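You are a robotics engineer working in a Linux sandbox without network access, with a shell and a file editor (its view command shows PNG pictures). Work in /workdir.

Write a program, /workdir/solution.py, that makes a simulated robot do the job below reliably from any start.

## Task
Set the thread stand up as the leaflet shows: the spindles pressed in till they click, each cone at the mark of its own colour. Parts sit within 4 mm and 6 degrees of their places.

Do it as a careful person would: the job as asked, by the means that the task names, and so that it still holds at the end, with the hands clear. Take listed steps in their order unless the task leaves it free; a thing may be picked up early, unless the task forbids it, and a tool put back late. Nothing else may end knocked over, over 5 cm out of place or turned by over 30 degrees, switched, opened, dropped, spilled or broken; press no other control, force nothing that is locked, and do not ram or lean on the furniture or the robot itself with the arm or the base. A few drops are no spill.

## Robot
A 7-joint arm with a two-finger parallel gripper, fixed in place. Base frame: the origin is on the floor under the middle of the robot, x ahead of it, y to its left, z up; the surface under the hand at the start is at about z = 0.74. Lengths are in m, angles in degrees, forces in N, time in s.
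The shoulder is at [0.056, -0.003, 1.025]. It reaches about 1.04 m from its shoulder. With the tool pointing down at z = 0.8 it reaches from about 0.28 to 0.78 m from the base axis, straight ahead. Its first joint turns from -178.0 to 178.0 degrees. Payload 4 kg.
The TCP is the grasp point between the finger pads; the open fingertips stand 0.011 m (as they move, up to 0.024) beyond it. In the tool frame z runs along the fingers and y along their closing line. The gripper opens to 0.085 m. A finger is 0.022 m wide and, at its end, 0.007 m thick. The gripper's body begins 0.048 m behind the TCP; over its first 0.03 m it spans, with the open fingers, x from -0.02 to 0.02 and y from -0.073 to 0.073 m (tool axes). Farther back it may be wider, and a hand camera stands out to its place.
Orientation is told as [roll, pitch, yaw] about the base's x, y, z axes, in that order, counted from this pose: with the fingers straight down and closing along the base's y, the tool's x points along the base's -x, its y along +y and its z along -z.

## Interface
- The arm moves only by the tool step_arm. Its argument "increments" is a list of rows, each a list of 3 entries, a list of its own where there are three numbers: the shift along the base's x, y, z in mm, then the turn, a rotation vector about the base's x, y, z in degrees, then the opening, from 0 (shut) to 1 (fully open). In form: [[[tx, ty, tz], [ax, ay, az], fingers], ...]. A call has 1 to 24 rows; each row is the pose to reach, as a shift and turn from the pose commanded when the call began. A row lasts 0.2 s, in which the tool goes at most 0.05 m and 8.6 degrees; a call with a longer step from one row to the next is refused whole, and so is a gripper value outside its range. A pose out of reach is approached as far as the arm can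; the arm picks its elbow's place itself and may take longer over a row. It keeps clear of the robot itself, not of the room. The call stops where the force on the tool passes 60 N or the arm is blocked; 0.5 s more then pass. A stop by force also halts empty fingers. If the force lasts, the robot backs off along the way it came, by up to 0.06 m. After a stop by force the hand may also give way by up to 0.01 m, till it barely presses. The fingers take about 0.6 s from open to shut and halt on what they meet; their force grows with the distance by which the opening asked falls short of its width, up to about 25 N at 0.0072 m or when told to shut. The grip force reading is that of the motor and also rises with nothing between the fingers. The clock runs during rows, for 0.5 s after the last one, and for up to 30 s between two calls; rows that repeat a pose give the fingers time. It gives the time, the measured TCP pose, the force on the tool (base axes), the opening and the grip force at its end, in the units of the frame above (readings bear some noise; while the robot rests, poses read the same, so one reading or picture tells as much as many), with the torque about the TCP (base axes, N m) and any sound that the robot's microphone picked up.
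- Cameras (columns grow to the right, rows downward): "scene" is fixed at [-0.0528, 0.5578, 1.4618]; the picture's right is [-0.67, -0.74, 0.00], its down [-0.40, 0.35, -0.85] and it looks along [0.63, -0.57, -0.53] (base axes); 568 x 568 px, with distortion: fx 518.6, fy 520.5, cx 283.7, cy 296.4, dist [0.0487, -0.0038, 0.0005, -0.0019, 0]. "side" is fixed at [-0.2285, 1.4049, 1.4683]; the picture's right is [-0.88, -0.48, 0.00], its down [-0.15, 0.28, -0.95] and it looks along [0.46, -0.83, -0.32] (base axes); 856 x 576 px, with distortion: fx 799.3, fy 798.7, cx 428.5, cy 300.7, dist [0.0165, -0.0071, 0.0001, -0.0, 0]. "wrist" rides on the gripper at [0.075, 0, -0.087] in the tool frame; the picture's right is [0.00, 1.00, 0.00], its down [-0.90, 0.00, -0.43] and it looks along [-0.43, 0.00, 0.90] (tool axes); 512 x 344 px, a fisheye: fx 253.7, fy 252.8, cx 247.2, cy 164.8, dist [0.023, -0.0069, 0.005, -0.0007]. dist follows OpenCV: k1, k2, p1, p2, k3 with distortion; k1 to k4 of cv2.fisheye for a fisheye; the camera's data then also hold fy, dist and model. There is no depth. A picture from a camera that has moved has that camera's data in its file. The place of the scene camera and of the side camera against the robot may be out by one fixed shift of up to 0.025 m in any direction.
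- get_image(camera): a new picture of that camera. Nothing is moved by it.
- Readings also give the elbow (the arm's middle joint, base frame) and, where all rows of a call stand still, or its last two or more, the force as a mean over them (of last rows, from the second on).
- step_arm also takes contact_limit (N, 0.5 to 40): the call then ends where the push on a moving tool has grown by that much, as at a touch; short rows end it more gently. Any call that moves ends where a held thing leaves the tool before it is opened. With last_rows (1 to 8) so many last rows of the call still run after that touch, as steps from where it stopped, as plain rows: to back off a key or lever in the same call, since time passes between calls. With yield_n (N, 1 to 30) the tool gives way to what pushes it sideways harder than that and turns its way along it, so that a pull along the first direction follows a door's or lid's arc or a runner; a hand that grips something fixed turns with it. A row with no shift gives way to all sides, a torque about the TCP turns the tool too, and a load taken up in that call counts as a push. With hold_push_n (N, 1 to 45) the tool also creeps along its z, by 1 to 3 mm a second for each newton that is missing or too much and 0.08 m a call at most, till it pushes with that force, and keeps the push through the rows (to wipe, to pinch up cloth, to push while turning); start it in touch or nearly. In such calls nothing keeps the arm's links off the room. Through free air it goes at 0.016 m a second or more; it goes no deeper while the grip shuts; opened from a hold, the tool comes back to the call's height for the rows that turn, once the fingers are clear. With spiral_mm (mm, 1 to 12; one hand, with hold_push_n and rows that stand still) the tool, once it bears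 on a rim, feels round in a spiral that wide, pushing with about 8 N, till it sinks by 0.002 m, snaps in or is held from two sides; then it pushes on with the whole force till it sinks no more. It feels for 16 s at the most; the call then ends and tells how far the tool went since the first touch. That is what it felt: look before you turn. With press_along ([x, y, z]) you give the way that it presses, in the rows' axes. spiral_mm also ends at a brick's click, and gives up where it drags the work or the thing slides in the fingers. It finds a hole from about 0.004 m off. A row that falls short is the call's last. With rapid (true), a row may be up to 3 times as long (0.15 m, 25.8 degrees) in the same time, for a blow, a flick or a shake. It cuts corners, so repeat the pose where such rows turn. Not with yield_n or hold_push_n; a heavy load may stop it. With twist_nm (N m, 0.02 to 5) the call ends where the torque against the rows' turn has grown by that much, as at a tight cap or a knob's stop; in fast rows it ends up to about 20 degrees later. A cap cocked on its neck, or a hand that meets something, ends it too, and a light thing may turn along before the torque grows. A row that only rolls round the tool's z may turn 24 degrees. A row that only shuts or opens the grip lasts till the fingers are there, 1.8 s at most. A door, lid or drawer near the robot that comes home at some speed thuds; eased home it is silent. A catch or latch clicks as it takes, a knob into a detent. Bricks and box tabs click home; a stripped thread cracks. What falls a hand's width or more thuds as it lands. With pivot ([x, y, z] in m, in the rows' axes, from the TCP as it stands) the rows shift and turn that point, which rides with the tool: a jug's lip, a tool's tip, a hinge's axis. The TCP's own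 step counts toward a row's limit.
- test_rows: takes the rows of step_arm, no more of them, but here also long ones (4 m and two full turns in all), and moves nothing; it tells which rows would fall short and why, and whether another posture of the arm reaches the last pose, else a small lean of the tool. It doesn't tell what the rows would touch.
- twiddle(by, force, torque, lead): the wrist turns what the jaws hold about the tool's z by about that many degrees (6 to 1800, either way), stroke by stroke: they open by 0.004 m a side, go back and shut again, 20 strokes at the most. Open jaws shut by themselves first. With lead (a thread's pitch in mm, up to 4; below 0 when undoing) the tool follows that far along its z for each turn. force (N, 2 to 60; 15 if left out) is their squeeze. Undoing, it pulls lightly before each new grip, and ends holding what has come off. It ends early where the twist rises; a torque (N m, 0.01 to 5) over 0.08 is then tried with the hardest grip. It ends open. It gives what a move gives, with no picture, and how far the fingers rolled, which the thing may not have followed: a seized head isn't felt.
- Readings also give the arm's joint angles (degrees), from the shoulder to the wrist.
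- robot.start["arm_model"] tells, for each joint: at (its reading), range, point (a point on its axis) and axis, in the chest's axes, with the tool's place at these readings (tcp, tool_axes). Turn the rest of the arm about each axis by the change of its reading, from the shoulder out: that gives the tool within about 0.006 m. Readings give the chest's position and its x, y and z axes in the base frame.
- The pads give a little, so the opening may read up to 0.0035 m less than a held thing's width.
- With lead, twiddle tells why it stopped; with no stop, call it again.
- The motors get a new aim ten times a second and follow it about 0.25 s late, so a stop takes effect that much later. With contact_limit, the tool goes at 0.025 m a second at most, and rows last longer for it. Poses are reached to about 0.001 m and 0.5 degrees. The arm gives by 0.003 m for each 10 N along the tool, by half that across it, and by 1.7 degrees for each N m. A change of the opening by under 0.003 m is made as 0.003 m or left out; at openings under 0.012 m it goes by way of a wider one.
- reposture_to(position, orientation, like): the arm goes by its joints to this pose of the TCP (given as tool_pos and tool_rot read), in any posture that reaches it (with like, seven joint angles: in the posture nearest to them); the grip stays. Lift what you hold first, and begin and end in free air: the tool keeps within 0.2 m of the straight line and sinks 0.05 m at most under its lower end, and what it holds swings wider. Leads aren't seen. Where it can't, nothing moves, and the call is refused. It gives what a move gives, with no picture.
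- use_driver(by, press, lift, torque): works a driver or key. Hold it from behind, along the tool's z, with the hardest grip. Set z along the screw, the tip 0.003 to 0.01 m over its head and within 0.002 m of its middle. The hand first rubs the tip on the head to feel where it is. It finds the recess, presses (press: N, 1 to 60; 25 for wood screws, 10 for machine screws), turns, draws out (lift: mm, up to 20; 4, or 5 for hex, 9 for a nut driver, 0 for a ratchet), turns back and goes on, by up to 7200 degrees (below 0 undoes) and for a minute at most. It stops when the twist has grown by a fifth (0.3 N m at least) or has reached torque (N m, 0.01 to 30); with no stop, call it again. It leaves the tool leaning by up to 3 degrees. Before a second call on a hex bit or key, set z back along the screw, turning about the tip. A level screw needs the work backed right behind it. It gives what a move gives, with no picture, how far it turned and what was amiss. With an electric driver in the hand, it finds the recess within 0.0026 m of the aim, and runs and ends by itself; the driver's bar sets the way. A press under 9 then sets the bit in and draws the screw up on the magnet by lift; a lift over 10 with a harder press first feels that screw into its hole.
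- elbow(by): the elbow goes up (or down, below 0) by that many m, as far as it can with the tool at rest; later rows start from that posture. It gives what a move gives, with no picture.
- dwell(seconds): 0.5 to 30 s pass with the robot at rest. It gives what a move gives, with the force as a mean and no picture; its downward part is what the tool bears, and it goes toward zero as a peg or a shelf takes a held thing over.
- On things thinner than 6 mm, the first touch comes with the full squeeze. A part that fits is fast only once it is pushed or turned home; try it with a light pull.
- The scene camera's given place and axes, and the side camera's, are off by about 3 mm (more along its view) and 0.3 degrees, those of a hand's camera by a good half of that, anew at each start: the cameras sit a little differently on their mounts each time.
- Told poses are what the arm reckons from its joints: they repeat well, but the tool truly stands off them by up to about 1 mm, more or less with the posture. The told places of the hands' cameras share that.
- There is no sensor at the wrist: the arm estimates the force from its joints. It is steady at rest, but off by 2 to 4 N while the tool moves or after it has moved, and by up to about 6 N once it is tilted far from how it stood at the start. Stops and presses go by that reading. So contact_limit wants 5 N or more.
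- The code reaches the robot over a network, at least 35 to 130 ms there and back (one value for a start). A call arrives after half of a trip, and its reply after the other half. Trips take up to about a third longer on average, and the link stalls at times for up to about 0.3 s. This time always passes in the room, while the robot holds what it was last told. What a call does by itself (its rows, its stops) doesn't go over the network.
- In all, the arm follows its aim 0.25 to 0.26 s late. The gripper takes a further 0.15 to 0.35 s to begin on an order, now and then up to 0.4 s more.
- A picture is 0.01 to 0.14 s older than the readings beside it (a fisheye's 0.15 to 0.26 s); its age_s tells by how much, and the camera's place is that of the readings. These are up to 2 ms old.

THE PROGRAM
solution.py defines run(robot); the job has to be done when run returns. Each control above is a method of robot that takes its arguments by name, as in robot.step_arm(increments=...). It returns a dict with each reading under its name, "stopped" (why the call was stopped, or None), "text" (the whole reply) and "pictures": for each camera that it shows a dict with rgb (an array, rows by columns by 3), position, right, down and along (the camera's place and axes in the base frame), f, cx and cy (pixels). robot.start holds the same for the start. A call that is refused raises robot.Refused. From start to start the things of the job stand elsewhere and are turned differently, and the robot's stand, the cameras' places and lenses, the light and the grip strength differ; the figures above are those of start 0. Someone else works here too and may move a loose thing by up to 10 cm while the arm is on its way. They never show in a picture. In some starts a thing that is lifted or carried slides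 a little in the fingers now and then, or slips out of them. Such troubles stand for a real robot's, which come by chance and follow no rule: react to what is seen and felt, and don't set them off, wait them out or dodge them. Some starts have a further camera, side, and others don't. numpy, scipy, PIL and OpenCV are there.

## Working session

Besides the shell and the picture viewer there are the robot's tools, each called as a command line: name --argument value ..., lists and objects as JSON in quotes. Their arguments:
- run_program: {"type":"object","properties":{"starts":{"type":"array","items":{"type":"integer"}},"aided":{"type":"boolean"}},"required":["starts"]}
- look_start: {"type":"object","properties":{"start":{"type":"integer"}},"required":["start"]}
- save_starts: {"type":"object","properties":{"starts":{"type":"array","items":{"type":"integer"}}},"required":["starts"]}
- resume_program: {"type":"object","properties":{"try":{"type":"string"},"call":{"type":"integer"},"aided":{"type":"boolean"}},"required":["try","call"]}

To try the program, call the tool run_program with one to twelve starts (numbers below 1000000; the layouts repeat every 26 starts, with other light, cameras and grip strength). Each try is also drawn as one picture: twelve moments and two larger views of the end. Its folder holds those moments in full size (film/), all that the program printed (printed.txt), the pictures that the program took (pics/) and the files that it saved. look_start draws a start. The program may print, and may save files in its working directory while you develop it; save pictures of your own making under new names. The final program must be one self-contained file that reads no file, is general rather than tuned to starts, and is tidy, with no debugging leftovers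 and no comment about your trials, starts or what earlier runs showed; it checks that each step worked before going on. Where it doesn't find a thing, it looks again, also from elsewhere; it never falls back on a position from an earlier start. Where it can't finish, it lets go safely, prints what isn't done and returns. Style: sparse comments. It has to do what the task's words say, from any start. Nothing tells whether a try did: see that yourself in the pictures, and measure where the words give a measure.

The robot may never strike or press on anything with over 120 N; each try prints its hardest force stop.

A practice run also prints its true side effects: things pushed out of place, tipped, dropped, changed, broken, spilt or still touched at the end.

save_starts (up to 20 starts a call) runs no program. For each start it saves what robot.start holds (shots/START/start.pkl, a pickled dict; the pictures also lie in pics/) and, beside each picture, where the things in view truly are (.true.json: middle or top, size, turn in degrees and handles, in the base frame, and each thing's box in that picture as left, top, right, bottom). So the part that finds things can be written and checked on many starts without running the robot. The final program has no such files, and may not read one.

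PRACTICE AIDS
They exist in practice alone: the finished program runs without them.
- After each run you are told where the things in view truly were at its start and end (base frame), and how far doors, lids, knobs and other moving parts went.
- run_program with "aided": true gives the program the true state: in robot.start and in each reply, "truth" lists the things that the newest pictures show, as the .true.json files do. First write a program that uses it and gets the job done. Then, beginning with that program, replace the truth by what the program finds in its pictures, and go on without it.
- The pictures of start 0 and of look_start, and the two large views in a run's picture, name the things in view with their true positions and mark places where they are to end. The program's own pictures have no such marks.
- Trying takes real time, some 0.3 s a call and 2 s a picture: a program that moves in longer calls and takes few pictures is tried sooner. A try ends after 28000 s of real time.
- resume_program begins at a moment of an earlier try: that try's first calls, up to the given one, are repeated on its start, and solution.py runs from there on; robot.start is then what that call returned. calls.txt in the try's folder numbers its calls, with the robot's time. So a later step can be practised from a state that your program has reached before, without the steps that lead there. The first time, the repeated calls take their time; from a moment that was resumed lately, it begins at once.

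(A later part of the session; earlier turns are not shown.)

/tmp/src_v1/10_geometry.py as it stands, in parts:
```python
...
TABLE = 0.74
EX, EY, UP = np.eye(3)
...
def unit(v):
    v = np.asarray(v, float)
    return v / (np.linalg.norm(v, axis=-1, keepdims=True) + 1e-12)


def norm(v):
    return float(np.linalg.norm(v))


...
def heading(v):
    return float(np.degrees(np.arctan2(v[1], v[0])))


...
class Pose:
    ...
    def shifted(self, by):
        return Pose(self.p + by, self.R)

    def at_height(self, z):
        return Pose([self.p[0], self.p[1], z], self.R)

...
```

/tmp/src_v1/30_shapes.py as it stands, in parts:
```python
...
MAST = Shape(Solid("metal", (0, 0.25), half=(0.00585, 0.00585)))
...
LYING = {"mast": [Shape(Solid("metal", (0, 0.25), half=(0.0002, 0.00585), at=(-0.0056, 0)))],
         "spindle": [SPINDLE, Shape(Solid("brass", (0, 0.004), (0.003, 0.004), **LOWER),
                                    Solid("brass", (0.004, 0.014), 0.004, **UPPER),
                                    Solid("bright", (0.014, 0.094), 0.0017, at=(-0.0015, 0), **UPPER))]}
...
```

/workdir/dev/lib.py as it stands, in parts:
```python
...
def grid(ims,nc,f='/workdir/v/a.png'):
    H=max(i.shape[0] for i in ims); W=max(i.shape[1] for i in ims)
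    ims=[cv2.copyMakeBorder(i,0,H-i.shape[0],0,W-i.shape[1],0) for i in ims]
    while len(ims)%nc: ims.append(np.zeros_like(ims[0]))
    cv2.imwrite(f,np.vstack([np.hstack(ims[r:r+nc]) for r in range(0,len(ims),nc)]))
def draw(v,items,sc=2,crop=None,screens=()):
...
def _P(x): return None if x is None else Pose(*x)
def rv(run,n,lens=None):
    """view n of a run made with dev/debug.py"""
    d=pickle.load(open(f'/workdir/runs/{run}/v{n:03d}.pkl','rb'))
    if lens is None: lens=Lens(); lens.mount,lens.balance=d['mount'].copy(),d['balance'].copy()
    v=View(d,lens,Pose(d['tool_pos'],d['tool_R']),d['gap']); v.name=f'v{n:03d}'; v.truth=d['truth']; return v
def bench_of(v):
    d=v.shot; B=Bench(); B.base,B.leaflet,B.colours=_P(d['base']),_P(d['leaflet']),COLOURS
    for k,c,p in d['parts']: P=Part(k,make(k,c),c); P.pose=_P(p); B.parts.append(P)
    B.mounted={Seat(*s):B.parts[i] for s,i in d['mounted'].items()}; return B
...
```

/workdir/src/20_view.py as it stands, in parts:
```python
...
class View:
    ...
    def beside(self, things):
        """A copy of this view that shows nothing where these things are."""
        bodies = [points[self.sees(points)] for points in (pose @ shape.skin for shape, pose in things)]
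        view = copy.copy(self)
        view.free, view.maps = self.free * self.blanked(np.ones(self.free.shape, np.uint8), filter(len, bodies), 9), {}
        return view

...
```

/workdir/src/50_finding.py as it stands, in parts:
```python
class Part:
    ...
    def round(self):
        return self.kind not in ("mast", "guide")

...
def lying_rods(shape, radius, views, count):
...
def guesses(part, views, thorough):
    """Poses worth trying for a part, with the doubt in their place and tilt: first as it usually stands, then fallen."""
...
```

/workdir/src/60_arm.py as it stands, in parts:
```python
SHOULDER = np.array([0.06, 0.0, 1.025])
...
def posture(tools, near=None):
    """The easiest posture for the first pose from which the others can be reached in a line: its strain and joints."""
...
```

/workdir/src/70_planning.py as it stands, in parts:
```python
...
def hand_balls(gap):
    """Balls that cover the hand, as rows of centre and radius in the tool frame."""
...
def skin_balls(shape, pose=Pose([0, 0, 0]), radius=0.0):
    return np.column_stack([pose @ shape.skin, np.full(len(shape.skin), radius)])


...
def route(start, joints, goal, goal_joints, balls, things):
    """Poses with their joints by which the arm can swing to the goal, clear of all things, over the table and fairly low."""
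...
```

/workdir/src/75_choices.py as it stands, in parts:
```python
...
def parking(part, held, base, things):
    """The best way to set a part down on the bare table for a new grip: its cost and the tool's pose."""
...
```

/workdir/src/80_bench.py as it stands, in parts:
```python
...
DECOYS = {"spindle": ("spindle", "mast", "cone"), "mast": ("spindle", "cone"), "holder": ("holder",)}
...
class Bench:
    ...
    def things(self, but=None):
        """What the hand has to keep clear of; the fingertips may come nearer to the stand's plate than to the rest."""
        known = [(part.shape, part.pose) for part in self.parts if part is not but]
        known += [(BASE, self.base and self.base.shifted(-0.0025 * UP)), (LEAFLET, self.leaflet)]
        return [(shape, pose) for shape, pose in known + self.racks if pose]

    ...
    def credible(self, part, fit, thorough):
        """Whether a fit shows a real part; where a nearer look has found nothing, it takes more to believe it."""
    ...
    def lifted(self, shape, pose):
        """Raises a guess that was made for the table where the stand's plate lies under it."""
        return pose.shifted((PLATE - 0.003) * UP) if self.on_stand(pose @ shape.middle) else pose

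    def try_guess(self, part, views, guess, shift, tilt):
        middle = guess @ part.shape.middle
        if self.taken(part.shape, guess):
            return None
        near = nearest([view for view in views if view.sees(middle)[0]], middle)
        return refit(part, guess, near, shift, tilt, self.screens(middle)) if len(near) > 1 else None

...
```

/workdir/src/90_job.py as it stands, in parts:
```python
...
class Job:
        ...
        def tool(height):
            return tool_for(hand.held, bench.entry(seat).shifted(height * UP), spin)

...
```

```bash
cd /workdir && cat dev/lib.py dev/debug.py dev/ml.sh dev/t74.py; cat dev/t48.py
```

```text
import glob,pickle,sys,os,time
for _f in sorted(glob.glob('/workdir/src/*.py')): exec(compile(open(_f).read(),_f,'exec'))
np.set_printoptions(precision=2,suppress=True,linewidth=170)
def rpy(r): return Rotation.from_euler('xyz',r,degrees=True).as_matrix()@TOOL_DOWN
def loadv(f,lens):
    p=pickle.load(open(f,'rb')); v=View(p,lens,Pose(p['tool_pos'],rpy(p['tool_rot'])),p.get('gap',0.085)); v.name=os.path.basename(f)[:-4]; v.truth=[t for t in (p.get('truth') or []) if 'centre' in t]; return v
def startv(i,lens):
    s=pickle.load(open(f'/workdir/shots/{i}/start.pkl','rb')); return View(s['pictures']['wrist'],lens,Pose(s['tool_pos'],rpy(s['tool_rot'])),s['finger_gap'])
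def img(v,sc=1): 
    return cv2.resize(np.clip(v.rgb/v.level*170,0,255).astype(np.uint8)[...,::-1].copy(),None,fx=sc,fy=sc,interpolation=cv2.INTER_CUBIC)
def grid(ims,nc,f='/workdir/v/a.png'):
    H=max(i.shape[0] for i in ims); W=max(i.shape[1] for i in ims)
    ims=[cv2.copyMakeBorder(i,0,H-i.shape[0],0,W-i.shape[1],0) for i in ims]
    while len(ims)%nc: ims.append(np.zeros_like(ims[0]))
    cv2.imwrite(f,np.vstack([np.hstack(ims[r:r+nc]) for r in range(0,len(ims),nc)]))
def draw(v,items,sc=2,crop=None,screens=()):
    im=img(v,sc); U=[]
    for sh,po in items:
        P,uv,ac,ln,pa=outline(sh,po,v,screens); U.append(uv)
        for q,p in zip(uv,pa): cv2.circle(im,tuple(np.round(((q+0.5)*sc-0.5)*16).astype(int)),12,(255,0,0) if p=='crease' else (0,255,0),-1,cv2.LINE_AA,4)
    if crop:
        U=np.vstack(U); c=((U.min(0)+U.max(0))/2*sc).astype(int) if len(U) else np.array([256,172])*sc; w,h=crop
        x=int(np.clip(c[0]-w//2,0,im.shape[1]-w)); y=int(np.clip(c[1]-h//2,0,im.shape[0]-h)); im=im[y:y+h,x:x+w].copy()
    cv2.putText(im,getattr(v,'name',''),(3,14),0,0.5,(0,0,255),1)
    return im
def lens_for(st):
    L=Lens(); d=pickle.load(open('/workdir/dev/lens.pk','rb'))[st]; L.mount,L.balance=d[0].copy(),d[1].copy(); return L,Pose(*d[2])
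NAMES={'spool spindle':'spindle','felt pad':'pad','cone holder':'holder','guide mast':'mast','thread guide':'guide','pink thread cone':'cone','teal thread cone':'cone','yellow thread cone':'cone'}
HEIGHT=dict(spindle=.094,pad=.006,holder=.045,mast=.25,guide=.024,cone=.108)
def tpose(t):
    k=NAMES[t['name']]; R=rot_z(t.get('yaw',0)+90); p=np.array(t['centre'],float)-[0,0,HEIGHT[k]/2]
    if k=='guide': p=p+R@[0.0285,0,0]
    return Pose(p,R)
STARTS=(0,1,2,3,4,5,9,14)
KINDS=['spindle']*3+['pad']*3+['holder']*3+['cone']*3+['mast','guide']
def grasp_cases(kind,sts=STARTS,tags='abc'):
    for st in sts:
        L,b=lens_for(st)
        for f in sorted(glob.glob(f'/workdir/runs/007_start{st}/??_?c.pkl')):
            n=int(os.path.basename(f)[:2])
            if KINDS[n]!=kind: continue
            V=[loadv(f[:-5]+t+'.pkl',L) for t in tags]; c=loadv(f,L); 
            T=[t for t in c.truth if NAMES.get(t['name'])==kind]
            if not T: continue
            t=min(T,key=lambda t:norm(np.array(t['centre'])[:2]-c.tool.p[:2]))
            if t.get('tilt',0)>3: continue
            for v in V: v.name=f'{st}/'+v.name
            yield [t['name'].split()[0] if kind=='cone' else 'pink',tpose(t),V,L]
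_S={'base':BASE,'spindle':SPINDLE,'pad':PAD,'holder':HOLDER,'mast':MAST,'guide':guide_shape(COLOURS),**{c:cone_shape(c) for c in COLOURS}}
def make(kind,col='pink'): return _S[col if kind=='cone' else kind]
def _P(x): return None if x is None else Pose(*x)
def rv(run,n,lens=None):
    """view n of a run made with dev/debug.py"""
    d=pickle.load(open(f'/workdir/runs/{run}/v{n:03d}.pkl','rb'))
    if lens is None: lens=Lens(); lens.mount,lens.balance=d['mount'].copy(),d['balance'].copy()
    v=View(d,lens,Pose(d['tool_pos'],d['tool_R']),d['gap']); v.name=f'v{n:03d}'; v.truth=d['truth']; return v
def bench_of(v):
    d=v.shot; B=Bench(); B.base,B.leaflet,B.colours=_P(d['base']),_P(d['leaflet']),COLOURS
    for k,c,p in d['parts']: P=Part(k,make(k,c),c); P.pose=_P(p); B.parts.append(P)
    B.mounted={Seat(*s):B.parts[i] for s,i in d['mounted'].items()}; return B
def items_of(v):
    B=bench_of(v); it=B.things(); h=v.shot['held']
    if h: it.append((B.parts[h[0]].shape,v.tool@_P(h[1])))
    return it
import json
def rawv(run,n,lens,gap=0.085):
    """view from a run's own picture file"""
    d=json.load(open(f'/workdir/runs/{run}/pics/{n:03d}_wrist.json')); d['rgb']=cv2.imread(f'/workdir/runs/{run}/pics/{n:03d}_wrist.png')[...,::-1].copy()
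    r=pickle.load(open('/workdir/runs/027_start262/v001.pkl','rb')); cam=lambda d:Pose(d['position'],np.array([d['right'],d['down'],d['along']]).T)
    tool=cam(d)@(Pose(r['tool_pos'],r['tool_R']).inverse()@cam(r)).inverse()
    v=View(d,lens,tool,gap); v.name=str(n); return v
def raw_numbers(run): return sorted(int(os.path.basename(f).split('_')[0]) for f in glob.glob(f'/workdir/runs/{run}/pics/*_wrist.png'))
def raw_lens(run):
    L=Lens(); V=[rawv(run,n,L) for n in raw_numbers(run)[1:13]]; L.whiten(V[:6]); b=find_base(V[:6])
    for vs in (V[:6],V):
        b=Fit(BASE,b,vs,(0.004,0.004,0.0005),(0.1,0.1,1),lens=L,rounds=4).pose.levelled()
        for v in vs: v.refresh()
    return L,b


# ---- debug wrapper ----
import pickle, sys, time, traceback
_NAMES={'spool spindle':'spindle','felt pad':'pad','cone holder':'holder','guide mast':'mast','thread guide':'guide','pink thread cone':'pink cone','teal thread cone':'teal cone','yellow thread cone':'yellow cone'}
class _D: cap=1300; truth=[]; n=0; calls=0; job=None; clock=0; log=None; short=[]
def _f(v,k=1000,d=1): return ','.join(f'{x*k:.{d}f}' for x in np.atleast_1d(v))
def _log(*a): print(*a,file=_D.log)
def _mid(part,pose): return pose@(np.array([-0.0285,0,0.012]) if part.kind=='guide' else part.shape.middle)
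def _err(part,pose):
    if pose is None: return 'None'
    T=[t for t in _D.truth if _NAMES.get(t['name'])==part.name]; m=_mid(part,pose)
    s=f'at {_f(m)} tilt {pose.tilt:.1f}'+(f' yaw {pose.yaw:.1f}' if not part.round else '')+(f' head {heading(pose.axis):.0f}' if pose.tilt>10 else '')
    if not T: return s
    t=min(T,key=lambda t:norm(np.array(t['centre'])-m))
    return s+f" ERR {_f(m-t['centre'])} truetilt {t.get('tilt')}"+(f" trueyaw {t['yaw']+90}" if not part.round else '')
def _wrap(cls,name,after=None,before=None):
    old=getattr(cls,name)
    def new(self,*a,**k):
        if before: before(self,*a,**k)
        r=old(self,*a,**k)
        if after: after(self,r,*a,**k)
        return r
    setattr(cls,name,new)
class _Robot:
    def __init__(s,r): s.r=r; s.start=r.start; s.Refused=r.Refused
    def __getattr__(s,n):
        f=getattr(s.r,n)
        def call(**k):
            _D.calls+=1
            if _D.clock>_D.cap: raise KeyboardInterrupt
            try: L=f(**k)
            except s.r.Refused as e: _log('      REFUSED',n,str(e)[:200]); raise
            if n=='get_image':
                T=L.get('truth') or []; _D.truth=[t for t in (T['things'] if isinstance(T,dict) else T) if 'centre' in t]
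            else:
                _D.clock=L['clock']; o={a:b for a,b in k.items() if a not in('increments','position','orientation','like')}
                ex={a:b for a,b in L.items() if a in('heard','the tool went since the first touch') or 'out of reach' in a}
                _log(f"      #{_D.calls} t{L['clock']:.0f} {n[:4]} {_f(L['tool_pos'])} r {_f(L['tool_rot'],1,0)} F {_f(L['ft_force'],1,0)} gap {L['finger_gap']*1e3:.1f}",o or '',ex or '',(L['stopped'] or '')[:70],('dq '+_f(np.abs(np.array(L['joint angles'])-k['like']).max(),1,0)) if 'like' in k else '')
            return L
        return call
def _pp(p): return None if p is None else (p.p,p.R)
def _saw(arm,v):
    _D.n+=1; J=_D.job; B=J.bench; H=J.hand
    d=dict(v.shot); d.update(tool_pos=v.tool.p,tool_R=v.tool.R,gap=v.gap,truth=_D.truth,mount=arm.lens.mount.copy(),balance=arm.lens.balance,J=arm.joints,base=_pp(B.base),leaflet=_pp(B.leaflet),
        parts=[(p.kind,p.colour,_pp(p.pose)) for p in B.parts],mounted={tuple(s):B.parts.index(p) for s,p in B.mounted.items()},held=H.part and (B.parts.index(H.part),_pp(H.held),_pp(H.gripped),(H.gripped.inverse()@H.pivot)[2]))
    pickle.dump(d,open(f'v{_D.n:03d}.pkl','wb')); _log(f'    pic v{_D.n:03d} #{_D.calls}')
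_wrap(Arm,'look',_saw)
_wrap(Bench,'track',lambda s,f,part,*a:_log('  track',part.name,f'proof {f.proof:.2f} by',_f(f.by_view,1,2),'len',_f(f.lengths,1,0),_err(part,f.pose),'' if part.pose else 'LOST'))
_wrap(Bench,'track_base',lambda s,r,*a:_log('  base',r,_f(s.base.p),f'{s.base.yaw:.2f}',f'sup {_D.fit.support:.2f} len',_f(_D.fit.lengths,1,0)))
_wrap(Job,'thread',lambda s,r,t,b:_log(' thread',r,f'short {(s.arm.tool.p[2]-b)*1e3:.1f}'),lambda s,t,b:_log(' sink from base',_f(s.bench.base.p)))
_wrap(Fit,'__init__',lambda s,*a,**k:setattr(_D,'fit',s))
_wrap(Bench,'detect',lambda s,r,views,lost,fallen=True:fallen and [_log('  detect',p.name,_err(p,p.pose)) for p in lost])
_wrap(Hand,'see_load',lambda s,r,v:_log('  load',r,f'sup {_D.fit.support:.2f}','foot moved',_f(s.held.p-s.gripped.p),_err(s.part,v.tool@s.held),'foot',_f((v.tool@s.held).p)))
_wrap(Hand,'go',lambda s,r,goal,*a:r or _log('  go failed',_f(goal.p),f'room {s.room(goal)*1e3:.0f}'))
_wrap(Job,'calibrate',lambda s,r,v:_log('calib',len(v),_f(s.arm.lens.mount),'base',_f(s.bench.base.p),f'{s.bench.base.yaw:.2f} sup {_D.fit.support:.2f}',s.bench.leaflet and _f(s.bench.leaflet.p)))
_wrap(Job,'plan_grasp',lambda s,g,part,*a:_log(' plan',part.name,'lean',g.lean,'h',g.height,'open',g.opening,_err(part,part.pose)))
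_wrap(Job,'mount',lambda s,r,part,seat:_log(' done',seat,seat in s.bench.mounted,'clicked',s.arm.clicked),lambda s,part,seat:_log('== mount',part.name,tuple(seat),'try',part.tries,'t',_D.clock,'call',_D.calls))
_wrap(Job,'sink',lambda s,r,seat,h:_log(' sink',r,f'short {(s.arm.tool.p[2]-h)*1e3:.1f}'),lambda s,seat,h:_log(' sink from entry',_f(s.bench.entry(seat).p)))
for _n in ('park','search','inspect','let_go'): _wrap(Job,_n,None,lambda s,*a,_n=_n:(_log('==',_n,*[p.name for p in a],'call',_D.calls),_D.short.append(_n) if _n in('park','search') else 0))
_wrap(Hand,'press',None,lambda s,*a:(_log(' press'),_D.short.append('press')))
_wrap(Arm,'feel_down',None,lambda s,*a:_D.short.append('spiral'))
_wrap(Job,'__init__',lambda s,*a:setattr(_D,'job',s))
Setback.__init__=lambda s,m:(Exception.__init__(s,m),_log('!! SETBACK',m,'call',_D.calls))[0]
_run=run
def run(robot):
    _D.log=open('log.txt','w',buffering=1); t0=time.process_time()
    try: _run(_Robot(robot))
    except (Exception,KeyboardInterrupt): traceback.print_exc(file=_D.log); print(traceback.format_exc()[-600:])
    print('t',_D.clock,'pics',_D.n,'cpu',round(time.process_time()-t0),dict(collections.Counter(_D.short)))

def _resumed(job,r):
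    B=job.bench
    if job.arm.robot.start['clock']>5:
        for seat in SEATS:
            for p in B.suited(seat):
                if B.seated(p,seat): B.mounted[seat]=p; break
        B.racks=[r for r in B.racks if BASE.distance(B.base.inverse()@r[1].p)>0.01]
        _log('resumed with',[tuple(s) for s in B.mounted])
_wrap(Job,'get_bearings',_resumed)
_wrap(Hand,'drag',None,lambda s,tool,shift:(_log(' drag',_f(tool.p),_f(shift)),_D.short.append('drag')))
_wrap(Job,'make_room',None,lambda s,p,o:(_log('== make room',p.name,o.name),_D.short.append('room')))
#!/bin/sh
# ml.sh run : the mast's part of a log, short
awk '/TEST DROP/{p=1} /== mount guide/{p=0} p' runs/$1/log.txt | grep -E "plan|SETBACK|TEST|sink|done|load|== |track mast|detect mast|go failed|pic v" | sed -E 's/ +/ /g; s/trueyaw [-0-9.]+//; s/yaw [-0-9.]+ //; s/foot moved/mv/; s/len [0-9,]+ //' | awk '{ if ($1=="pic") {v=$2} else if ($1=="go") {g++} else { if (g) print "  go failed x" g; g=0; print v, $0 } }' | cut -c1-${2:-160}
exec(open('/workdir/dev/lib.py').read())
run='031_start332'; L,b=raw_lens(run)
B=Bench(); B.base=b; B.colours=COLOURS
cones=[(make('cone',c),B.home(Seat('cone',i))) for i,c in enumerate(COLOURS)]
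ims=[]
for ns,gap in (([641,643,645],.085),([698,700,702],.085),([689,691,693],.085),([521,524,528],.085)):
    V=[rawv(run,n,L,gap) for n in ns]; W=[v.beside(cones) for v in V]; t=time.time(); G=leaning_rods(MAST,0.0065,W,10); print(ns,[len(v.strokes()) for v in W],'%.1fs'%(time.time()-t))
    P=Part('mast',MAST); F=[refit(P,g,W,(0.006,0.004,0.015),3,cones) for g in G]
    for g,f in zip(G,F): print('  ',(g@MAST.middle*1e3).round(),'%.0f %.0f'%(g.tilt,heading(g.axis)),'-> proof %.2f'%f.proof,f.by_view,(f.pose@MAST.middle*1e3).round(),'%.1f %.0f'%(f.pose.tilt,heading(f.pose.axis)))
    f=max(F,key=lambda f:f.proof); ims+=[draw(v,[(MAST,f.pose)],1,screens=cones) for v in V]
grid(ims,3)
exec(open('/workdir/dev/lib.py').read())
import re
from multiprocessing import Pool
DN={'spool spindle':'spindle','felt pad':'pad','cone holder':'holder','guide mast':'mast','thread guide':'guide','pink thread cone':'pink cone','teal thread cone':'teal cone','yellow thread cone':'yellow cone'}
def one(run):
    L=open(f'/workdir/runs/{run}/log.txt').read().split('\n'); pics=[]; cal=[]
    for l in L:
        m=re.match(r' +pic v(\d+)',l)
        if m: pics.append(int(m[1]))
        if l.startswith('calib'): cal.append(len(pics))
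        if len(cal)==2: break
    ref=rv(run,cal[1]+1); V=[rv(run,n,ref.lens) for n in range(1,cal[0]+2)]; B0=bench_of(ref); B=Bench(); B.unpack(B0.base,V); B.leaflet=B0.leaflet
    t0=time.time(); B.detect(V,list(B.parts)); B.note_outset(V); s=f'{run} {time.time()-t0:.0f}s'; T=[t for v in V for t in v.truth]; worst=0
    for p in B.parts:
        if not p.pose: s+=f' MISSING {p.name}'; continue
        m=p.pose@(np.array([-0.0285,0,0.012]) if p.kind=='guide' else p.shape.middle); e=min(norm(m-t['centre']) for t in T if DN.get(t['name'])==p.name)*1e3; worst=max(worst,e)
        if e>6: s+=f' OFF {p.name} {e:.0f}'
    s+=f' worst {worst:.1f} |'; t0=time.time()
    for seat in SEATS:
        P=[p for p in B.suited(seat) if p.pose]
        if not P: continue
        p=min(P,key=lambda p:norm(p.pose.p-B.base.p)); th=B.things(but=p)
        g=choose_grasp(p,0,th,lambda held: placement(p,held,B.home(seat),stroke(seat)+HOVER,th)[0]); tag=''
        if not g: g=choose_grasp(p,0,th,lambda held: parking(p,held,B.base,th)[0]); tag='P'
        s+=f" {p.kind[0]}{'L' if p.pose.tilt>20 else ''}{g.lean if g else 'X'}{tag}"+('' if not g or g.height==GRIPS[p.kind].heights[0] else f'h{g.height}')+('N' if g and g.opening<GRIPS[p.kind].opening else '')
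        p.pose=B.home(seat); B.mounted[seat]=p
    return s+f' {time.time()-t0:.0f}s'
if __name__=='__main__':
    runs=sorted(os.path.basename(r) for pat in sys.argv[1:] for r in glob.glob('/workdir/runs/'+pat))
    with Pool(2) as P:
        for s in P.imap(one,runs): print(s,flush=True)
```

```bash
cd /workdir && for s in 367 369 371; do echo "== $s"; dev/ml.sh 032_start$s 170 | head -45; done
```

```text
== 367
 !! TEST DROP mast 580.2,-415.9,1038.2
v017  load False sup 0.41 mv 0.5,-0.5,-1.1 at 591.6,-395.5,985.5 tilt 12.9 head -118 ERR 77.6,124.5,215.5 truetilt 90  foot 604.6,-370.8,863.6
v017 !! SETBACK the mast slipped from the fingers call 56
v017 == search mast call 56
  go failed x1
v020  detect mast at 512.4,-521.0,771.2 tilt 87.5 head 46 ERR -1.6,-1.0,1.2 truetilt 90 
v020 == mount mast ('mast', None) try 2 t 158.2 call 63
v020  plan mast lean 80 h 0.18 open 0.036 at 512.4,-521.0,771.2 tilt 87.5 head 46 ERR -1.6,-1.0,1.2 truetilt 90 
  go failed x1
v022  track mast proof 0.84 by 0.84,0.84 at 513.7,-521.3,767.5 tilt 90.4 head 44 ERR -0.3,-1.3,-2.5 truetilt 90  
v023  track mast proof 0.79 by 0.79,0.80,0.78 at 514.1,-520.7,768.0 tilt 91.0 head 44 ERR 0.1,-0.7,-2.0 truetilt 90  
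v024  load True sup 0.72 mv 0.0,0.0,0.0 at 502.9,-532.1,816.1 tilt 86.6 head -136 ERR -11.1,-12.1,-2.9 truetilt 90  foot 592.2,-444.9,808.7
v024 == park call 79
  go failed x1
v024 !! SETBACK there is no way to set the mast down call 79
v024 == park call 80
v025  load True sup 0.63 mv 0.0,0.0,0.0 at 476.3,-97.8,789.6 tilt 85.1 head 76 ERR 5.3,18.2,-4.4 truetilt 88  foot 446.9,-218.8,778.9
v025 == mount mast ('mast', None) try 3 t 224.3 call 95
v025  plan mast lean 50 h 0.125 open 0.036 at 476.1,-97.2,747.5 tilt 85.1 head 76 ERR 5.1,18.8,-46.5 truetilt 88 
v027  track mast proof 0.73 by 0.73,0.75 at 476.5,-97.6,744.6 tilt 89.9 head 76 ERR 5.5,17.4,-1.4 truetilt 90  
v028  track mast proof 0.66 by 0.66,0.71,0.60 at 476.3,-98.0,744.8 tilt 90.2 head 76 ERR 5.3,17.0,-1.2 truetilt 90  
v029  load True sup 0.55 mv 0.0,0.0,0.0 at 476.9,-96.7,795.1 tilt 86.7 head 76 ERR 4.9,18.3,-0.9 truetilt 90  foot 447.0,-217.9,787.9
v030  load True sup 0.55 mv 0.0,0.0,0.0 at 675.1,-101.9,952.1 tilt 4.0 ERR 3.1,-1.9,35.1 truetilt 4  foot 666.4,-101.5,827.4
v031  load True sup 0.53 mv 0.0,0.0,0.0 at 678.3,-101.6,948.8 tilt 2.2 ERR 0.3,-1.6,37.8 truetilt 4  foot 683.0,-101.4,823.9
v031  sink from entry 674.6,-101.7,786.9
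v031  sink False short 24.7
v032  load True sup 0.46 mv 0.0,0.0,0.0 at 675.7,-103.2,929.2 tilt 4.5 ERR 0.7,4.8,-7.8 truetilt 11  foot 675.6,-93.4,804.6
v033  load True sup 0.55 mv -2.0,-0.3,-3.0 at 674.6,-101.2,921.5 tilt 0.4 ERR 0.6,3.8,-4.5 truetilt 6  foot 674.3,-100.5,796.5
v033  sink from entry 674.6,-101.6,787.0
v033  sink False short 21.3
v034  load True sup 0.50 mv 0.0,0.0,0.0 at 673.9,-101.7,906.6 tilt 1.4 ERR -0.1,4.3,-35.4 truetilt 7  foot 673.2,-98.7,781.6
v035  load True sup 0.48 mv -4.3,0.1,-3.1 at 674.1,-101.9,923.2 tilt 0.1 ERR 0.1,4.1,-30.8 truetilt 6  foot 673.9,-101.7,798.2
v035  sink from entry 674.6,-101.7,787.1
v035  sink True short -3.4
v037  track mast proof 0.03 by 0.06,0.02 at 669.6,-101.2,885.5 tilt 0.3 ERR 18.6,141.8,119.5 truetilt 90  LOST
v037  track mast proof 0.05 by 0.04,0.09 at 664.1,-112.1,878.0 tilt 6.0 ERR 13.1,130.9,112.0 truetilt 90  LOST
  go failed x1
v039  track mast proof 0.03 by 0.02,0.09 at 670.7,-102.9,890.6 tilt 0.6 ERR 19.7,140.1,124.6 truetilt 90  LOST
v039  track mast proof 0.06 by 0.06,0.07 at 680.2,-91.9,878.7 tilt 6.5 ERR 29.2,151.1,112.7 truetilt 90  LOST
v039 !! SETBACK the mast does not sit right call 211
v039 == search mast call 211
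  go failed x1
v042  detect mast at 652.7,-249.0,765.6 tilt 87.4 head 92 ERR 1.7,-6.0,-0.4 truetilt 90 
v042 == mount mast ('mast', None) try 4 t 384.1 call 223
v042  plan mast lean 70 h 0.125 open 0.036 at 652.7,-249.0,765.6 tilt 87.4 head 92 ERR 1.7,-6.0,-0.4 truetilt 90 
== 369
 !! TEST DROP mast 691.7,-192.1,1030.4
v017  load False sup 0.59 mv 0.3,0.8,-3.7 at 681.2,-179.5,978.7 tilt 9.4 ERR -56.8,112.5,217.7 truetilt 93  foot 668.3,-163.8,855.4
v017 !! SETBACK the mast slipped from the fingers call 56
v017 == search mast call 56
  go failed x1
v020  detect mast at 484.2,234.6,757.9 tilt 94.3 head 79 ERR -253.8,526.6,-3.1 truetilt 93 
v020 == mount mast ('mast', None) try 2 t 154.8 call 63
v020  plan mast lean 90 h 0.18 open 0.036 at 484.2,234.6,757.9 tilt 94.3 head 79 ERR -253.8,526.6,-3.1 truetilt 93 
v022  track mast proof 0.06 by 0.09,0.06 at 488.8,234.2,745.7 tilt 90.0 head 78 ERR -249.2,526.2,-15.3 truetilt 93  LOST
v022 !! SETBACK the mast is not where it was seen call 68
v022 == search mast call 69
v025  detect mast at 193.5,533.9,888.1 tilt 0.3 ERR -544.5,825.9,127.1 truetilt 93 
v025 == mount mast ('mast', None) try 3 t 191.3 call 76
v025  plan mast lean 25 h 0.23 open 0.036 at 193.5,533.9,888.1 tilt 0.3 ERR -544.5,825.9,127.1 truetilt 93 
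v027  track mast proof 0.01 by 0.01,0.04 at 200.9,535.4,887.4 tilt 5.1 ERR -537.1,827.4,126.4 truetilt 93  LOST
v027 !! SETBACK the mast is not where it was seen call 81
v027 == search mast call 82
v030  detect mast at -15.8,1080.2,881.7 tilt 0.1 ERR -753.8,1372.2,120.7 truetilt 93 
v030 == mount mast ('mast', None) try 4 t 220.3 call 89
v030 !! SETBACK the mast cannot be gripped where it is call 89
v030 == search mast call 89
  go failed x8
v032  detect mast at -56.5,1235.0,872.6 tilt 0.3 ERR -794.5,1527.0,111.6 truetilt 93 
v032 == mount mast ('mast', None) try 5 t 234.6 call 94
v032 !! SETBACK the mast cannot be gripped where it is call 94
v032 == search mast call 95
== 371
 !! TEST DROP mast 652.0,-235.1,1027.4
v017  load False sup 0.40 mv -0.2,-0.8,-0.2 at 663.8,-257.9,975.0 tilt 13.5 head 116 ERR 10.8,-111.9,209.0 truetilt 90  foot 676.5,-284.3,853.5
v017 !! SETBACK the mast slipped from the fingers call 55
v017 == search mast call 55
  go failed x1
v020  detect mast None
v026  detect mast None
  go failed x1
v029  detect mast None
  go failed x1
v032  detect mast None
v035  detect mast None
v038  detect mast at 573.0,79.4,780.5 tilt 79.1 head -19 ERR -80.0,225.4,14.5 truetilt 90 
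v038 == mount mast ('mast', None) try 2 t 250.4 call 100
v038  plan mast lean 55 h 0.125 open 0.036 at 573.0,79.4,780.5 tilt 79.1 head -19 ERR -80.0,225.4,14.5 truetilt 90 
v040  track mast proof 0.02 by 0.14,0.00 at 576.4,93.4,777.9 tilt 95.0 head -11 ERR -76.6,239.4,11.9 truetilt 90  LOST
v040 !! SETBACK the mast is not where it was seen call 107
v040 == search mast call 108
v043  detect mast None
v049  detect mast None
v052  detect mast None
  go failed x1
v055  detect mast None
v058  detect mast None
  go failed x1
v061  detect mast None
v064  detect mast None
  go failed x1
v067  detect mast None
  go failed x5
v069  detect mast at 760.9,-413.5,746.0 tilt 90.1 head 99 ERR 107.9,-267.5,-20.0 truetilt 90 
v069 == mount mast ('mast', None) try 3 t 478.3 call 200
v069  plan mast lean 55 h 0.125 open 0.036 at 760.9,-413.5,746.0 tilt 90.1 head 99 ERR 107.9,-267.5,-20.0 truetilt 90 
v071  track mast proof 0.17 by 0.19,0.16 at 763.8,-414.2,749.7 tilt 84.4 head 100 ERR 110.8,-268.2,-16.3 truetilt 90  LOST
v071 !! SETBACK the mast is not where it was seen call 208
v071 == search mast call 209
  go failed x4
v074  detect mast at 753.5,-394.1,750.5 tilt 89.5 head 99 ERR 100.5,-248.1,-15.5 truetilt 90 
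v074 == mount mast ('mast', None) try 4 t 508.8 call 216
v074  plan mast lean 55 h 0.125 open 0.036 at 753.5,-394.1,750.5 tilt 89.5 head 99 ERR 100.5,-248.1,-15.5 truetilt 90 
v076  track mast proof 0.01 by 0.00,0.03 at 751.7,-399.8,743.7 tilt 88.5 head 99 ERR 98.7,-253.8,-22.3 truetilt 90  LOST
v076 !! SETBACK the mast is not where it was seen call 221
v076 == search mast call 222
  go failed x4
v079  detect mast at 755.8,-384.6,746.4 tilt 89.7 head 99 ERR 102.8,-238.6,-19.6 truetilt 90 
```

```bash
cd /workdir && cat > dev/t76.py <<'EOF'
exec(open('/workdir/dev/lib.py').read())
def truth_of(V):
    T=[t for v in V for t in v.truth if t['name']=='guide mast']; return T[-1] if T else None
for run,ns in (('032_start364',(84,85,86)),('032_start371',(18,19,20)),('032_start369',(18,19,20)),('032_start374',(54,55,56))):
    V=[rv(run,n) for n in ns]; B=bench_of(V[-1]); P=[p for p in B.parts if p.kind=='mast'][0]; P.pose=None; P.tries=1
    t=truth_of(V); print(run,t, B.base.p)
    known=[(p.shape,p.pose) for p in B.parts if p.pose and p.kind in DECOYS['mast']]
    W=[v.beside(known) for v in V]
    for z in (0.008,0.018,0.028):
        grid_=table_grid
        def tg(zz,z=z): return grid_(TABLE+z)
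        globals()['table_grid']=tg
        R=lying_rods(MAST,0.0065,W,10); globals()['table_grid']=grid_
        print('  z',z,[(tuple((p[:2]*1e3).round().astype(int).tolist()),int(h)) for p,h in R[:6]])
EOF
python3 dev/t76.py
```

```text
032_start364 {'name': 'guide mast', 'centre': [0.623, -0.075, 0.766], 'size': [0.012, 0.012, 0.25], 'yaw': 71.0, 'tilt': 90, 'foot_top_z': [0.76, 0.772]} [ 0.61 -0.15  0.74]
  z 0.008 [((780, -193), 90), ((780, -213), 90), ((780, -248), 90), ((485, 197), 78), ((560, -173), 90), ((780, -13), 90)]
  z 0.018 [((773, -188), 90), ((773, -210), 90), ((488, 197), 78), ((485, 185), 78), ((560, -173), 90), ((770, -13), 93)]
  z 0.028 [((765, -208), 90), ((765, -188), 90), ((488, 185), 78), ((485, 172), 78), ((765, -13), 90), ((555, -173), 90)]
032_start371 {'name': 'guide mast', 'centre': [0.653, -0.146, 0.766], 'size': [0.012, 0.012, 0.25], 'yaw': 17.0, 'tilt': 90, 'foot_top_z': [0.76, 0.772]} [ 0.61 -0.1   0.74]
  z 0.008 [((783, -163), 90), ((783, -240), 90), ((563, -128), 90), ((780, -10), 87), ((783, 195), 78), ((785, 207), 78)]
  z 0.018 [((775, -160), 90), ((560, -130), 90), ((773, -18), 87), ((778, 195), 78), ((573, -428), 99), ((570, -413), 99)]
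  z 0.028 [((765, -160), 90), ((770, 185), 78), ((558, -133), 90), ((605, 80), 168), ((765, 85), 93), ((568, -408), 99)]
032_start369 {'name': 'guide mast', 'centre': [0.738, -0.292, 0.761], 'size': [0.012, 0.012, 0.25], 'yaw': -180.0, 'tilt': 93, 'foot_top_z': [0.748, 0.774]} [ 0.61 -0.1   0.74]
  z 0.008 [((748, -300), 117), ((778, -160), 90), ((778, -188), 90), ((778, -243), 90), ((483, 245), 78), ((480, 232), 78)]
  z 0.018 [((740, -295), 117), ((770, -158), 90), ((770, -245), 90), ((480, 220), 78), ((483, 232), 78), ((485, 245), 78)]
  z 0.028 [((730, -285), 117), ((763, -158), 90), ((763, -245), 90), ((480, 207), 78), ((485, 230), 78), ((765, 5), 87)]
032_start374 {'name': 'guide mast', 'centre': [0.677, -0.1, 0.793], 'size': [0.012, 0.012, 0.25], 'yaw': 89.0, 'tilt': 90, 'foot_top_z': [0.787, 0.799]} [ 0.61 -0.1   0.74]
  z 0.008 [((788, -238), 90), ((788, -220), 90), ((788, -180), 90), ((488, 252), 78), ((710, -530), 12), ((675, -538), 12)]
  z 0.018 [((780, -178), 93), ((780, -223), 93), ((488, 240), 78), ((778, -35), 87), ((565, -443), 105), ((630, 90), 168)]
  z 0.028 [((773, -170), 90), ((773, -225), 90), ((488, 225), 78), ((490, 237), 78), ((610, 87), 168), ((585, 92), 168)]
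```

```bash
cd /workdir && cat > dev/t77.py <<'EOF'
exec(open('/workdir/dev/lib.py').read())
run,ns=sys.argv[1],[int(a) for a in sys.argv[2:]]
V=[rv(run,n) for n in ns]; B=bench_of(V[-1]); P=[p for p in B.parts if p.kind=='mast'][0]; P.pose=None; P.tries=1
t=[t for v in V for t in v.truth if t['name']=='guide mast'][-1]; print(t)
known=[(p.shape,p.pose) for p in B.parts if p.pose and p.kind in DECOYS['mast']]
W=[v.beside(known) for v in V]; t0=time.time()
G=[(B.lifted(MAST,pose),*d) for pose,*d in guesses(P,W,True)]
F=[(g,B.try_guess(P,W,*g)) for g in G]; print(len(G),'guesses %.0fs'%(time.time()-t0))
F=[(g,f) for g,f in F if f]; F.sort(key=lambda gf:-gf[1].proof)
for i,(g,f) in enumerate(F):
    e=(f.pose@MAST.middle-t['centre'])*1e3; e0=(g[0]@MAST.middle-t['centre'])*1e3
    if i<5 or norm(e0)<40: print(i,'guess',e0.round(),'%.0f %.0f'%(g[0].tilt,heading(g[0].axis)),'fit',e.round(),'%.1f %.0f'%(f.pose.tilt,heading(f.pose.axis)),'proof %.2f'%f.proof,f.by_view,B.credible(P,f,True))
near=min(F,key=lambda gf:norm(gf[1].pose@MAST.middle-t['centre']))[1]
grid([draw(v,[(LYING['mast'][0],near.pose)],2,crop=(640,460)) for v in W],3)
EOF
python3 dev/t77.py 032_start369 18 19 20
```

```text
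{'name': 'guide mast', 'centre': [0.738, -0.292, 0.761], 'size': [0.012, 0.012, 0.25], 'yaw': -180.0, 'tilt': 93, 'foot_top_z': [0.748, 0.774]}
80 guesses 8s
0 guess [-253.  549.    5.] 82 78 fit [-249.  547.   -2.] 81.9 76 proof 0.70 [0.7 0.7] True
1 guess [-253.  549.  -12.] 90 78 fit [-253.  549.  -17.] 88.4 77 proof 0.69 [0.71 0.73 0.54] True
2 guess [-255.  537.    5.] 82 78 fit [-249.  544.   -0.] 82.5 76 proof 0.69 [0.69 0.69] True
3 guess [-255.  537.    5.] 98 78 fit [-254.  527.   -3.] 94.3 79 proof 0.68 [0.69 0.68] True
4 guess [-253.  549.    5.] 98 78 fit [-254.  527.   -3.] 94.2 79 proof 0.68 [0.69 0.68] True
7 guess [ 10.  -8. -12.] 90 117 fit [  6.  -3. -13.] 88.1 117 proof 0.65 [0.66 0.56 0.72] True
9 guess [10. -8.  5.] 82 117 fit [  7.  -6. -13.] 86.7 118 proof 0.64 [0.63 0.56 0.72] True
10 guess [10. -8.  5.] 98 117 fit [  5.  -3. -12.] 88.3 117 proof 0.63 [0.63 0.55 0.73] True
```

View /workdir/v/a.png

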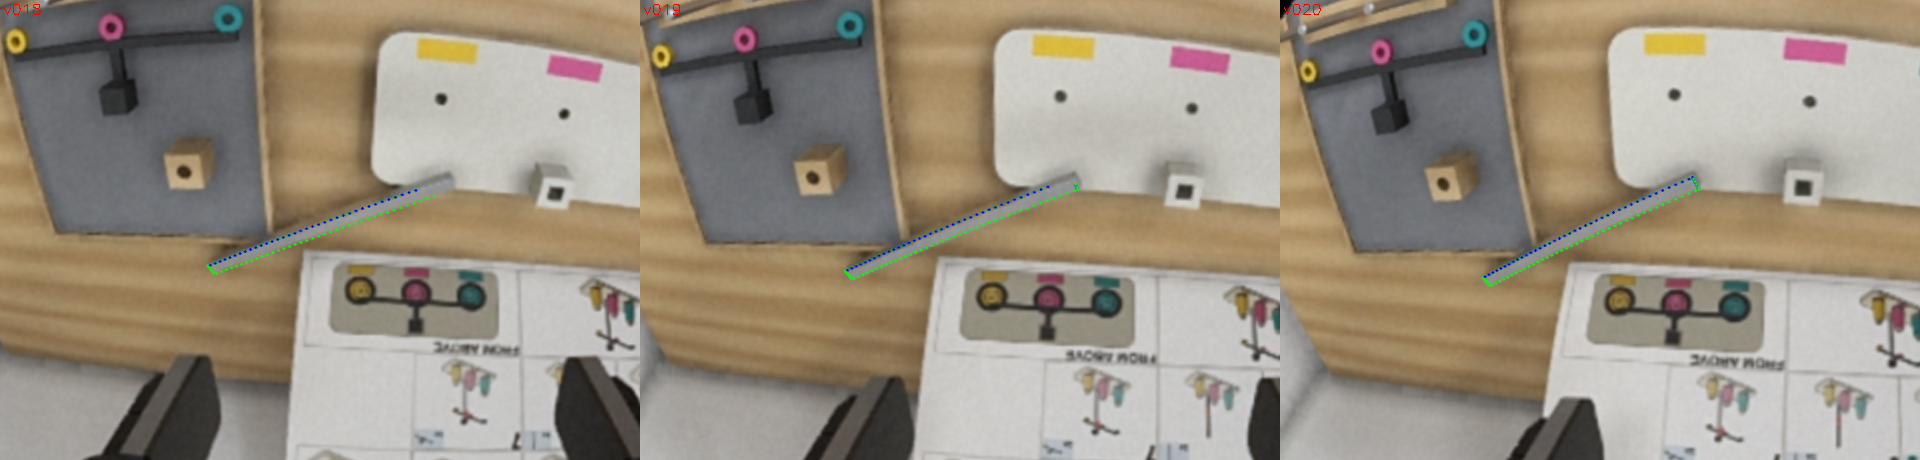

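```bash
cd /workdir && dev/ml.sh 032_start367 200 | sed -n '45,64p'; grep -n "go failed" runs/032_start367/log.txt | tail -22 | cut -c1-80 | head -8; awk '/pic v048/{p=1} p' runs/032_start367/log.txt | head -24 | cut -c1-170
```

```text
v042  plan mast lean 70 h 0.125 open 0.036 at 652.7,-249.0,765.6 tilt 87.4 head 92 ERR 1.7,-6.0,-0.4 truetilt 90 
  go failed x1
v044  track mast proof 0.78 by 0.81,0.77 at 651.5,-242.9,762.3 tilt 90.4 head 91 ERR 0.5,0.1,-3.7 truetilt 90  
v044  plan mast lean 65 h 0.125 open 0.036 at 651.5,-242.9,766.8 tilt 90.4 head 91 ERR 0.5,0.1,0.8 truetilt 90 
  go failed x1
v046  track mast proof 0.72 by 0.78,0.70 at 651.4,-242.1,761.8 tilt 91.1 head 90 ERR 0.4,0.9,-4.2 truetilt 90  
v047  track mast proof 0.61 by 0.77,0.59,0.58 at 651.2,-242.6,763.6 tilt 91.5 head 91 ERR 0.2,0.4,-2.4 truetilt 90  
v048  load True sup 0.45 mv 0.0,0.0,0.0 at 651.0,-214.2,814.1 tilt 84.5 head -89 ERR 0.0,28.8,-0.9 truetilt 90  foot 649.4,-89.8,802.2
v048 == park call 247
  go failed x1
v048 !! SETBACK there is no way to set the mast down call 247
v048 == park call 248
  go failed x1
v048 !! SETBACK there is no way to set the mast down call 248
v048 == park call 249
  go failed x1
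v048 !! SETBACK there is no way to set the mast down call 249
v048 == park call 250
  go failed x1
v048 !! SETBACK there is no way to set the mast down call 250
299:  go failed 692.8,-254.5,856.7 room 42
314:  go failed 691.6,-252.0,862.5 room 40
330:  go failed 484.1,-64.9,808.0 room 35
334:  go failed 484.1,-64.9,808.0 room 35
338:  go failed 484.1,-64.9,808.0 room 35
342:  go failed 484.1,-64.9,808.0 room 35
346:  go failed 484.1,-64.9,808.0 room 35
350:  go failed 484.1,-64.9,808.0 room 35
    pic v048 #247
  load True sup 0.45 foot moved 0.0,0.0,0.0 at 651.0,-214.2,814.1 tilt 84.5 yaw -91.2 head -89 ERR 0.0,28.8,-0.9 truetilt 90 trueyaw 53.0 foot 649.4,-89.8,802.2
== park call 247
  go failed 484.1,-64.9,808.0 room 35
!! SETBACK there is no way to set the mast down call 247
      #248 t442 step 651.1,-251.4,945.0 r -0,24,-90 F -1,-0,0 gap 12.1    
== park call 248
  go failed 484.1,-64.9,808.0 room 35
!! SETBACK there is no way to set the mast down call 248
      #249 t445 step 651.1,-250.5,970.4 r 0,24,-90 F -2,-2,-0 gap 12.1  {'out of reach, approached as far as the arm can': 'row 3 (row 3: joint 4, 5, 6 at its end (1 is a
== park call 249
  go failed 484.1,-64.9,808.0 room 35
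!! SETBACK there is no way to set the mast down call 249
      #250 t446 step 651.8,-250.1,978.8 r 1,24,-89 F -1,-1,0 gap 12.1  {'out of reach, approached as far as the arm can': 'row 1 (row 1: joint 4, 5, 6 at its end (1 is at
== park call 250
  go failed 484.1,-64.9,808.0 room 35
!! SETBACK there is no way to set the mast down call 250
      #251 t448 step 652.6,-249.1,986.9 r 2,23,-90 F -2,-0,-1 gap 12.1  {'out of reach, approached as far as the arm can': 'row 1 (row 1: joint 4, 5, 6 at its end (1 is a
== park call 251
  go failed 484.1,-64.9,808.0 room 35
!! SETBACK there is no way to set the mast down call 251
      #252 t450 step 653.5,-249.2,995.9 r 2,23,-89 F -1,0,-2 gap 12.1  {'out of reach, approached as far as the arm can': 'row 1 (row 1: joint 4, 5, 6 at its end (1 is at
== park call 252
  go failed 484.1,-64.9,808.0 room 35
```

```bash
cd /workdir && cat > dev/t78.py <<'EOF'
exec(open('/workdir/dev/lib.py').read())
v=rv('032_start367',48); B=bench_of(v); h=v.shot['held']; part=B.parts[h[0]]; held=_P(h[1]); J=v.shot['J']; print('J',J.round(),v.tool.p)
th=B.things(); c,tool=parking(part,held,B.base,th); print(c,tool.p,tool.axis)
above=tool.shifted(.04*UP); q=posture([above,tool],J)[1]; print('goal J',q.round())
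balls=np.vstack([hand_balls(0.012),skin_balls(MAST,held,.003)])
for z in (0,.08,.13):
    s=v.tool.shifted(z*UP); qs=posture([s],J)[1]; print(z,qs is not None and qs.round())
    if qs is None: continue
    t=time.time(); r=route(s,qs,above,q,balls,th); print('  route',r and [(p.p.round(3),j.round()) for p,j in r],'%.1f'%(time.time()-t))
for rise in (0.04, 0.08, 0.13, 0.19, 0.26, 0.34):
  for radius in (1,.52,.42):
    def aside(tool, height, radius):
        out = (tool.p - SHOULDER) * (1, 1, 0)
        return tool.at_height(max(tool.p[2], height)).shifted(-unit(out) * max(0, norm(out) - radius))
    a=posture([aside(v.tool,.808+rise,radius)],J)[1]; b=posture([aside(above,.808+rise,radius)],q)[1]
    print(rise,radius,a is not None and a.round(),b is not None and b.round())
EOF
python3 dev/t78.py
```

```text
J [-30.  69.   9.  31. 152. -95. -54.] [ 0.65 -0.25  0.83]
4.563271625349135 [ 0.48 -0.09  0.77] [-0.1  -0.41 -0.91]
goal J [   4.   40.   -0.  105.   33.   48. -133.]
0 [-29.  70.  16.  30. 146. -96. -52.]
  route None 0.6
0.08 False
0.13 False
0.04 1 [-29.  69.  16.  29. 146. -97. -52.] [   4.   36.    0.  104.   30.   53. -129.]
0.04 0.52 [-34.  49.  -0.  73. 160. -73. -46.] [   4.   36.    0.  104.   30.   53. -129.]
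0.04 0.42 [-37.  39.  -0.  96. 159. -62. -40.] [   4.   35.    0.  105.   30.   52. -130.]
0.08 1 [ -32.   68.   -0.   25.  160. -101.  -58.] [   4.   32.   -0.  102.   28.   58. -126.]
0.08 0.52 [-24.  48.  20.  71. 147. -82. -39.] [   4.   32.   -0.  102.   28.   58. -126.]
0.08 0.42 [-37.  35.   0.  94. 160. -67. -42.] [   4.   31.    0.  103.   28.   58. -126.]
0.13 1 False [   4.   27.   -0.   98.   26.   66. -121.]
0.13 0.52 [-24.  45.  20.  67. 148. -88. -42.] [   4.   27.   -0.   98.   26.   66. -121.]
0.13 0.42 [-20.  33.  26.  90. 149. -80. -34.] [   4.   26.   -0.   99.   26.   65. -122.]
0.19 1 False [   4.   23.   -0.   92.   25.   75. -117.]
0.19 0.52 [-25.  42.  21.  61. 149. -97. -46.] [   4.   23.   -0.   92.   25.   75. -117.]
0.19 0.42 [-19.  30.  28.  85. 151. -88. -37.] [   4.   22.    0.   93.   25.   74. -117.]
0.26 1 False [   4.   20.    0.   83.   24.   85. -112.]
0.26 0.52 [ -34.   40.   -0.   50.  160. -104.  -57.] [   4.   20.    0.   83.   24.   85. -112.]
0.26 0.42 [-19.  27.  29.  76. 151. -99. -42.] [   4.   19.    0.   85.   24.   85. -112.]
0.34 1 False [   4.   19.    0.   70.   24.   98. -106.]
0.34 0.52 False [   4.   19.    0.   70.   24.   98. -106.]
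0.34 0.42 [-37.  24.   0.  62. -20. 108. 124.] [   4.   18.    0.   72.   24.   98. -107.]
```

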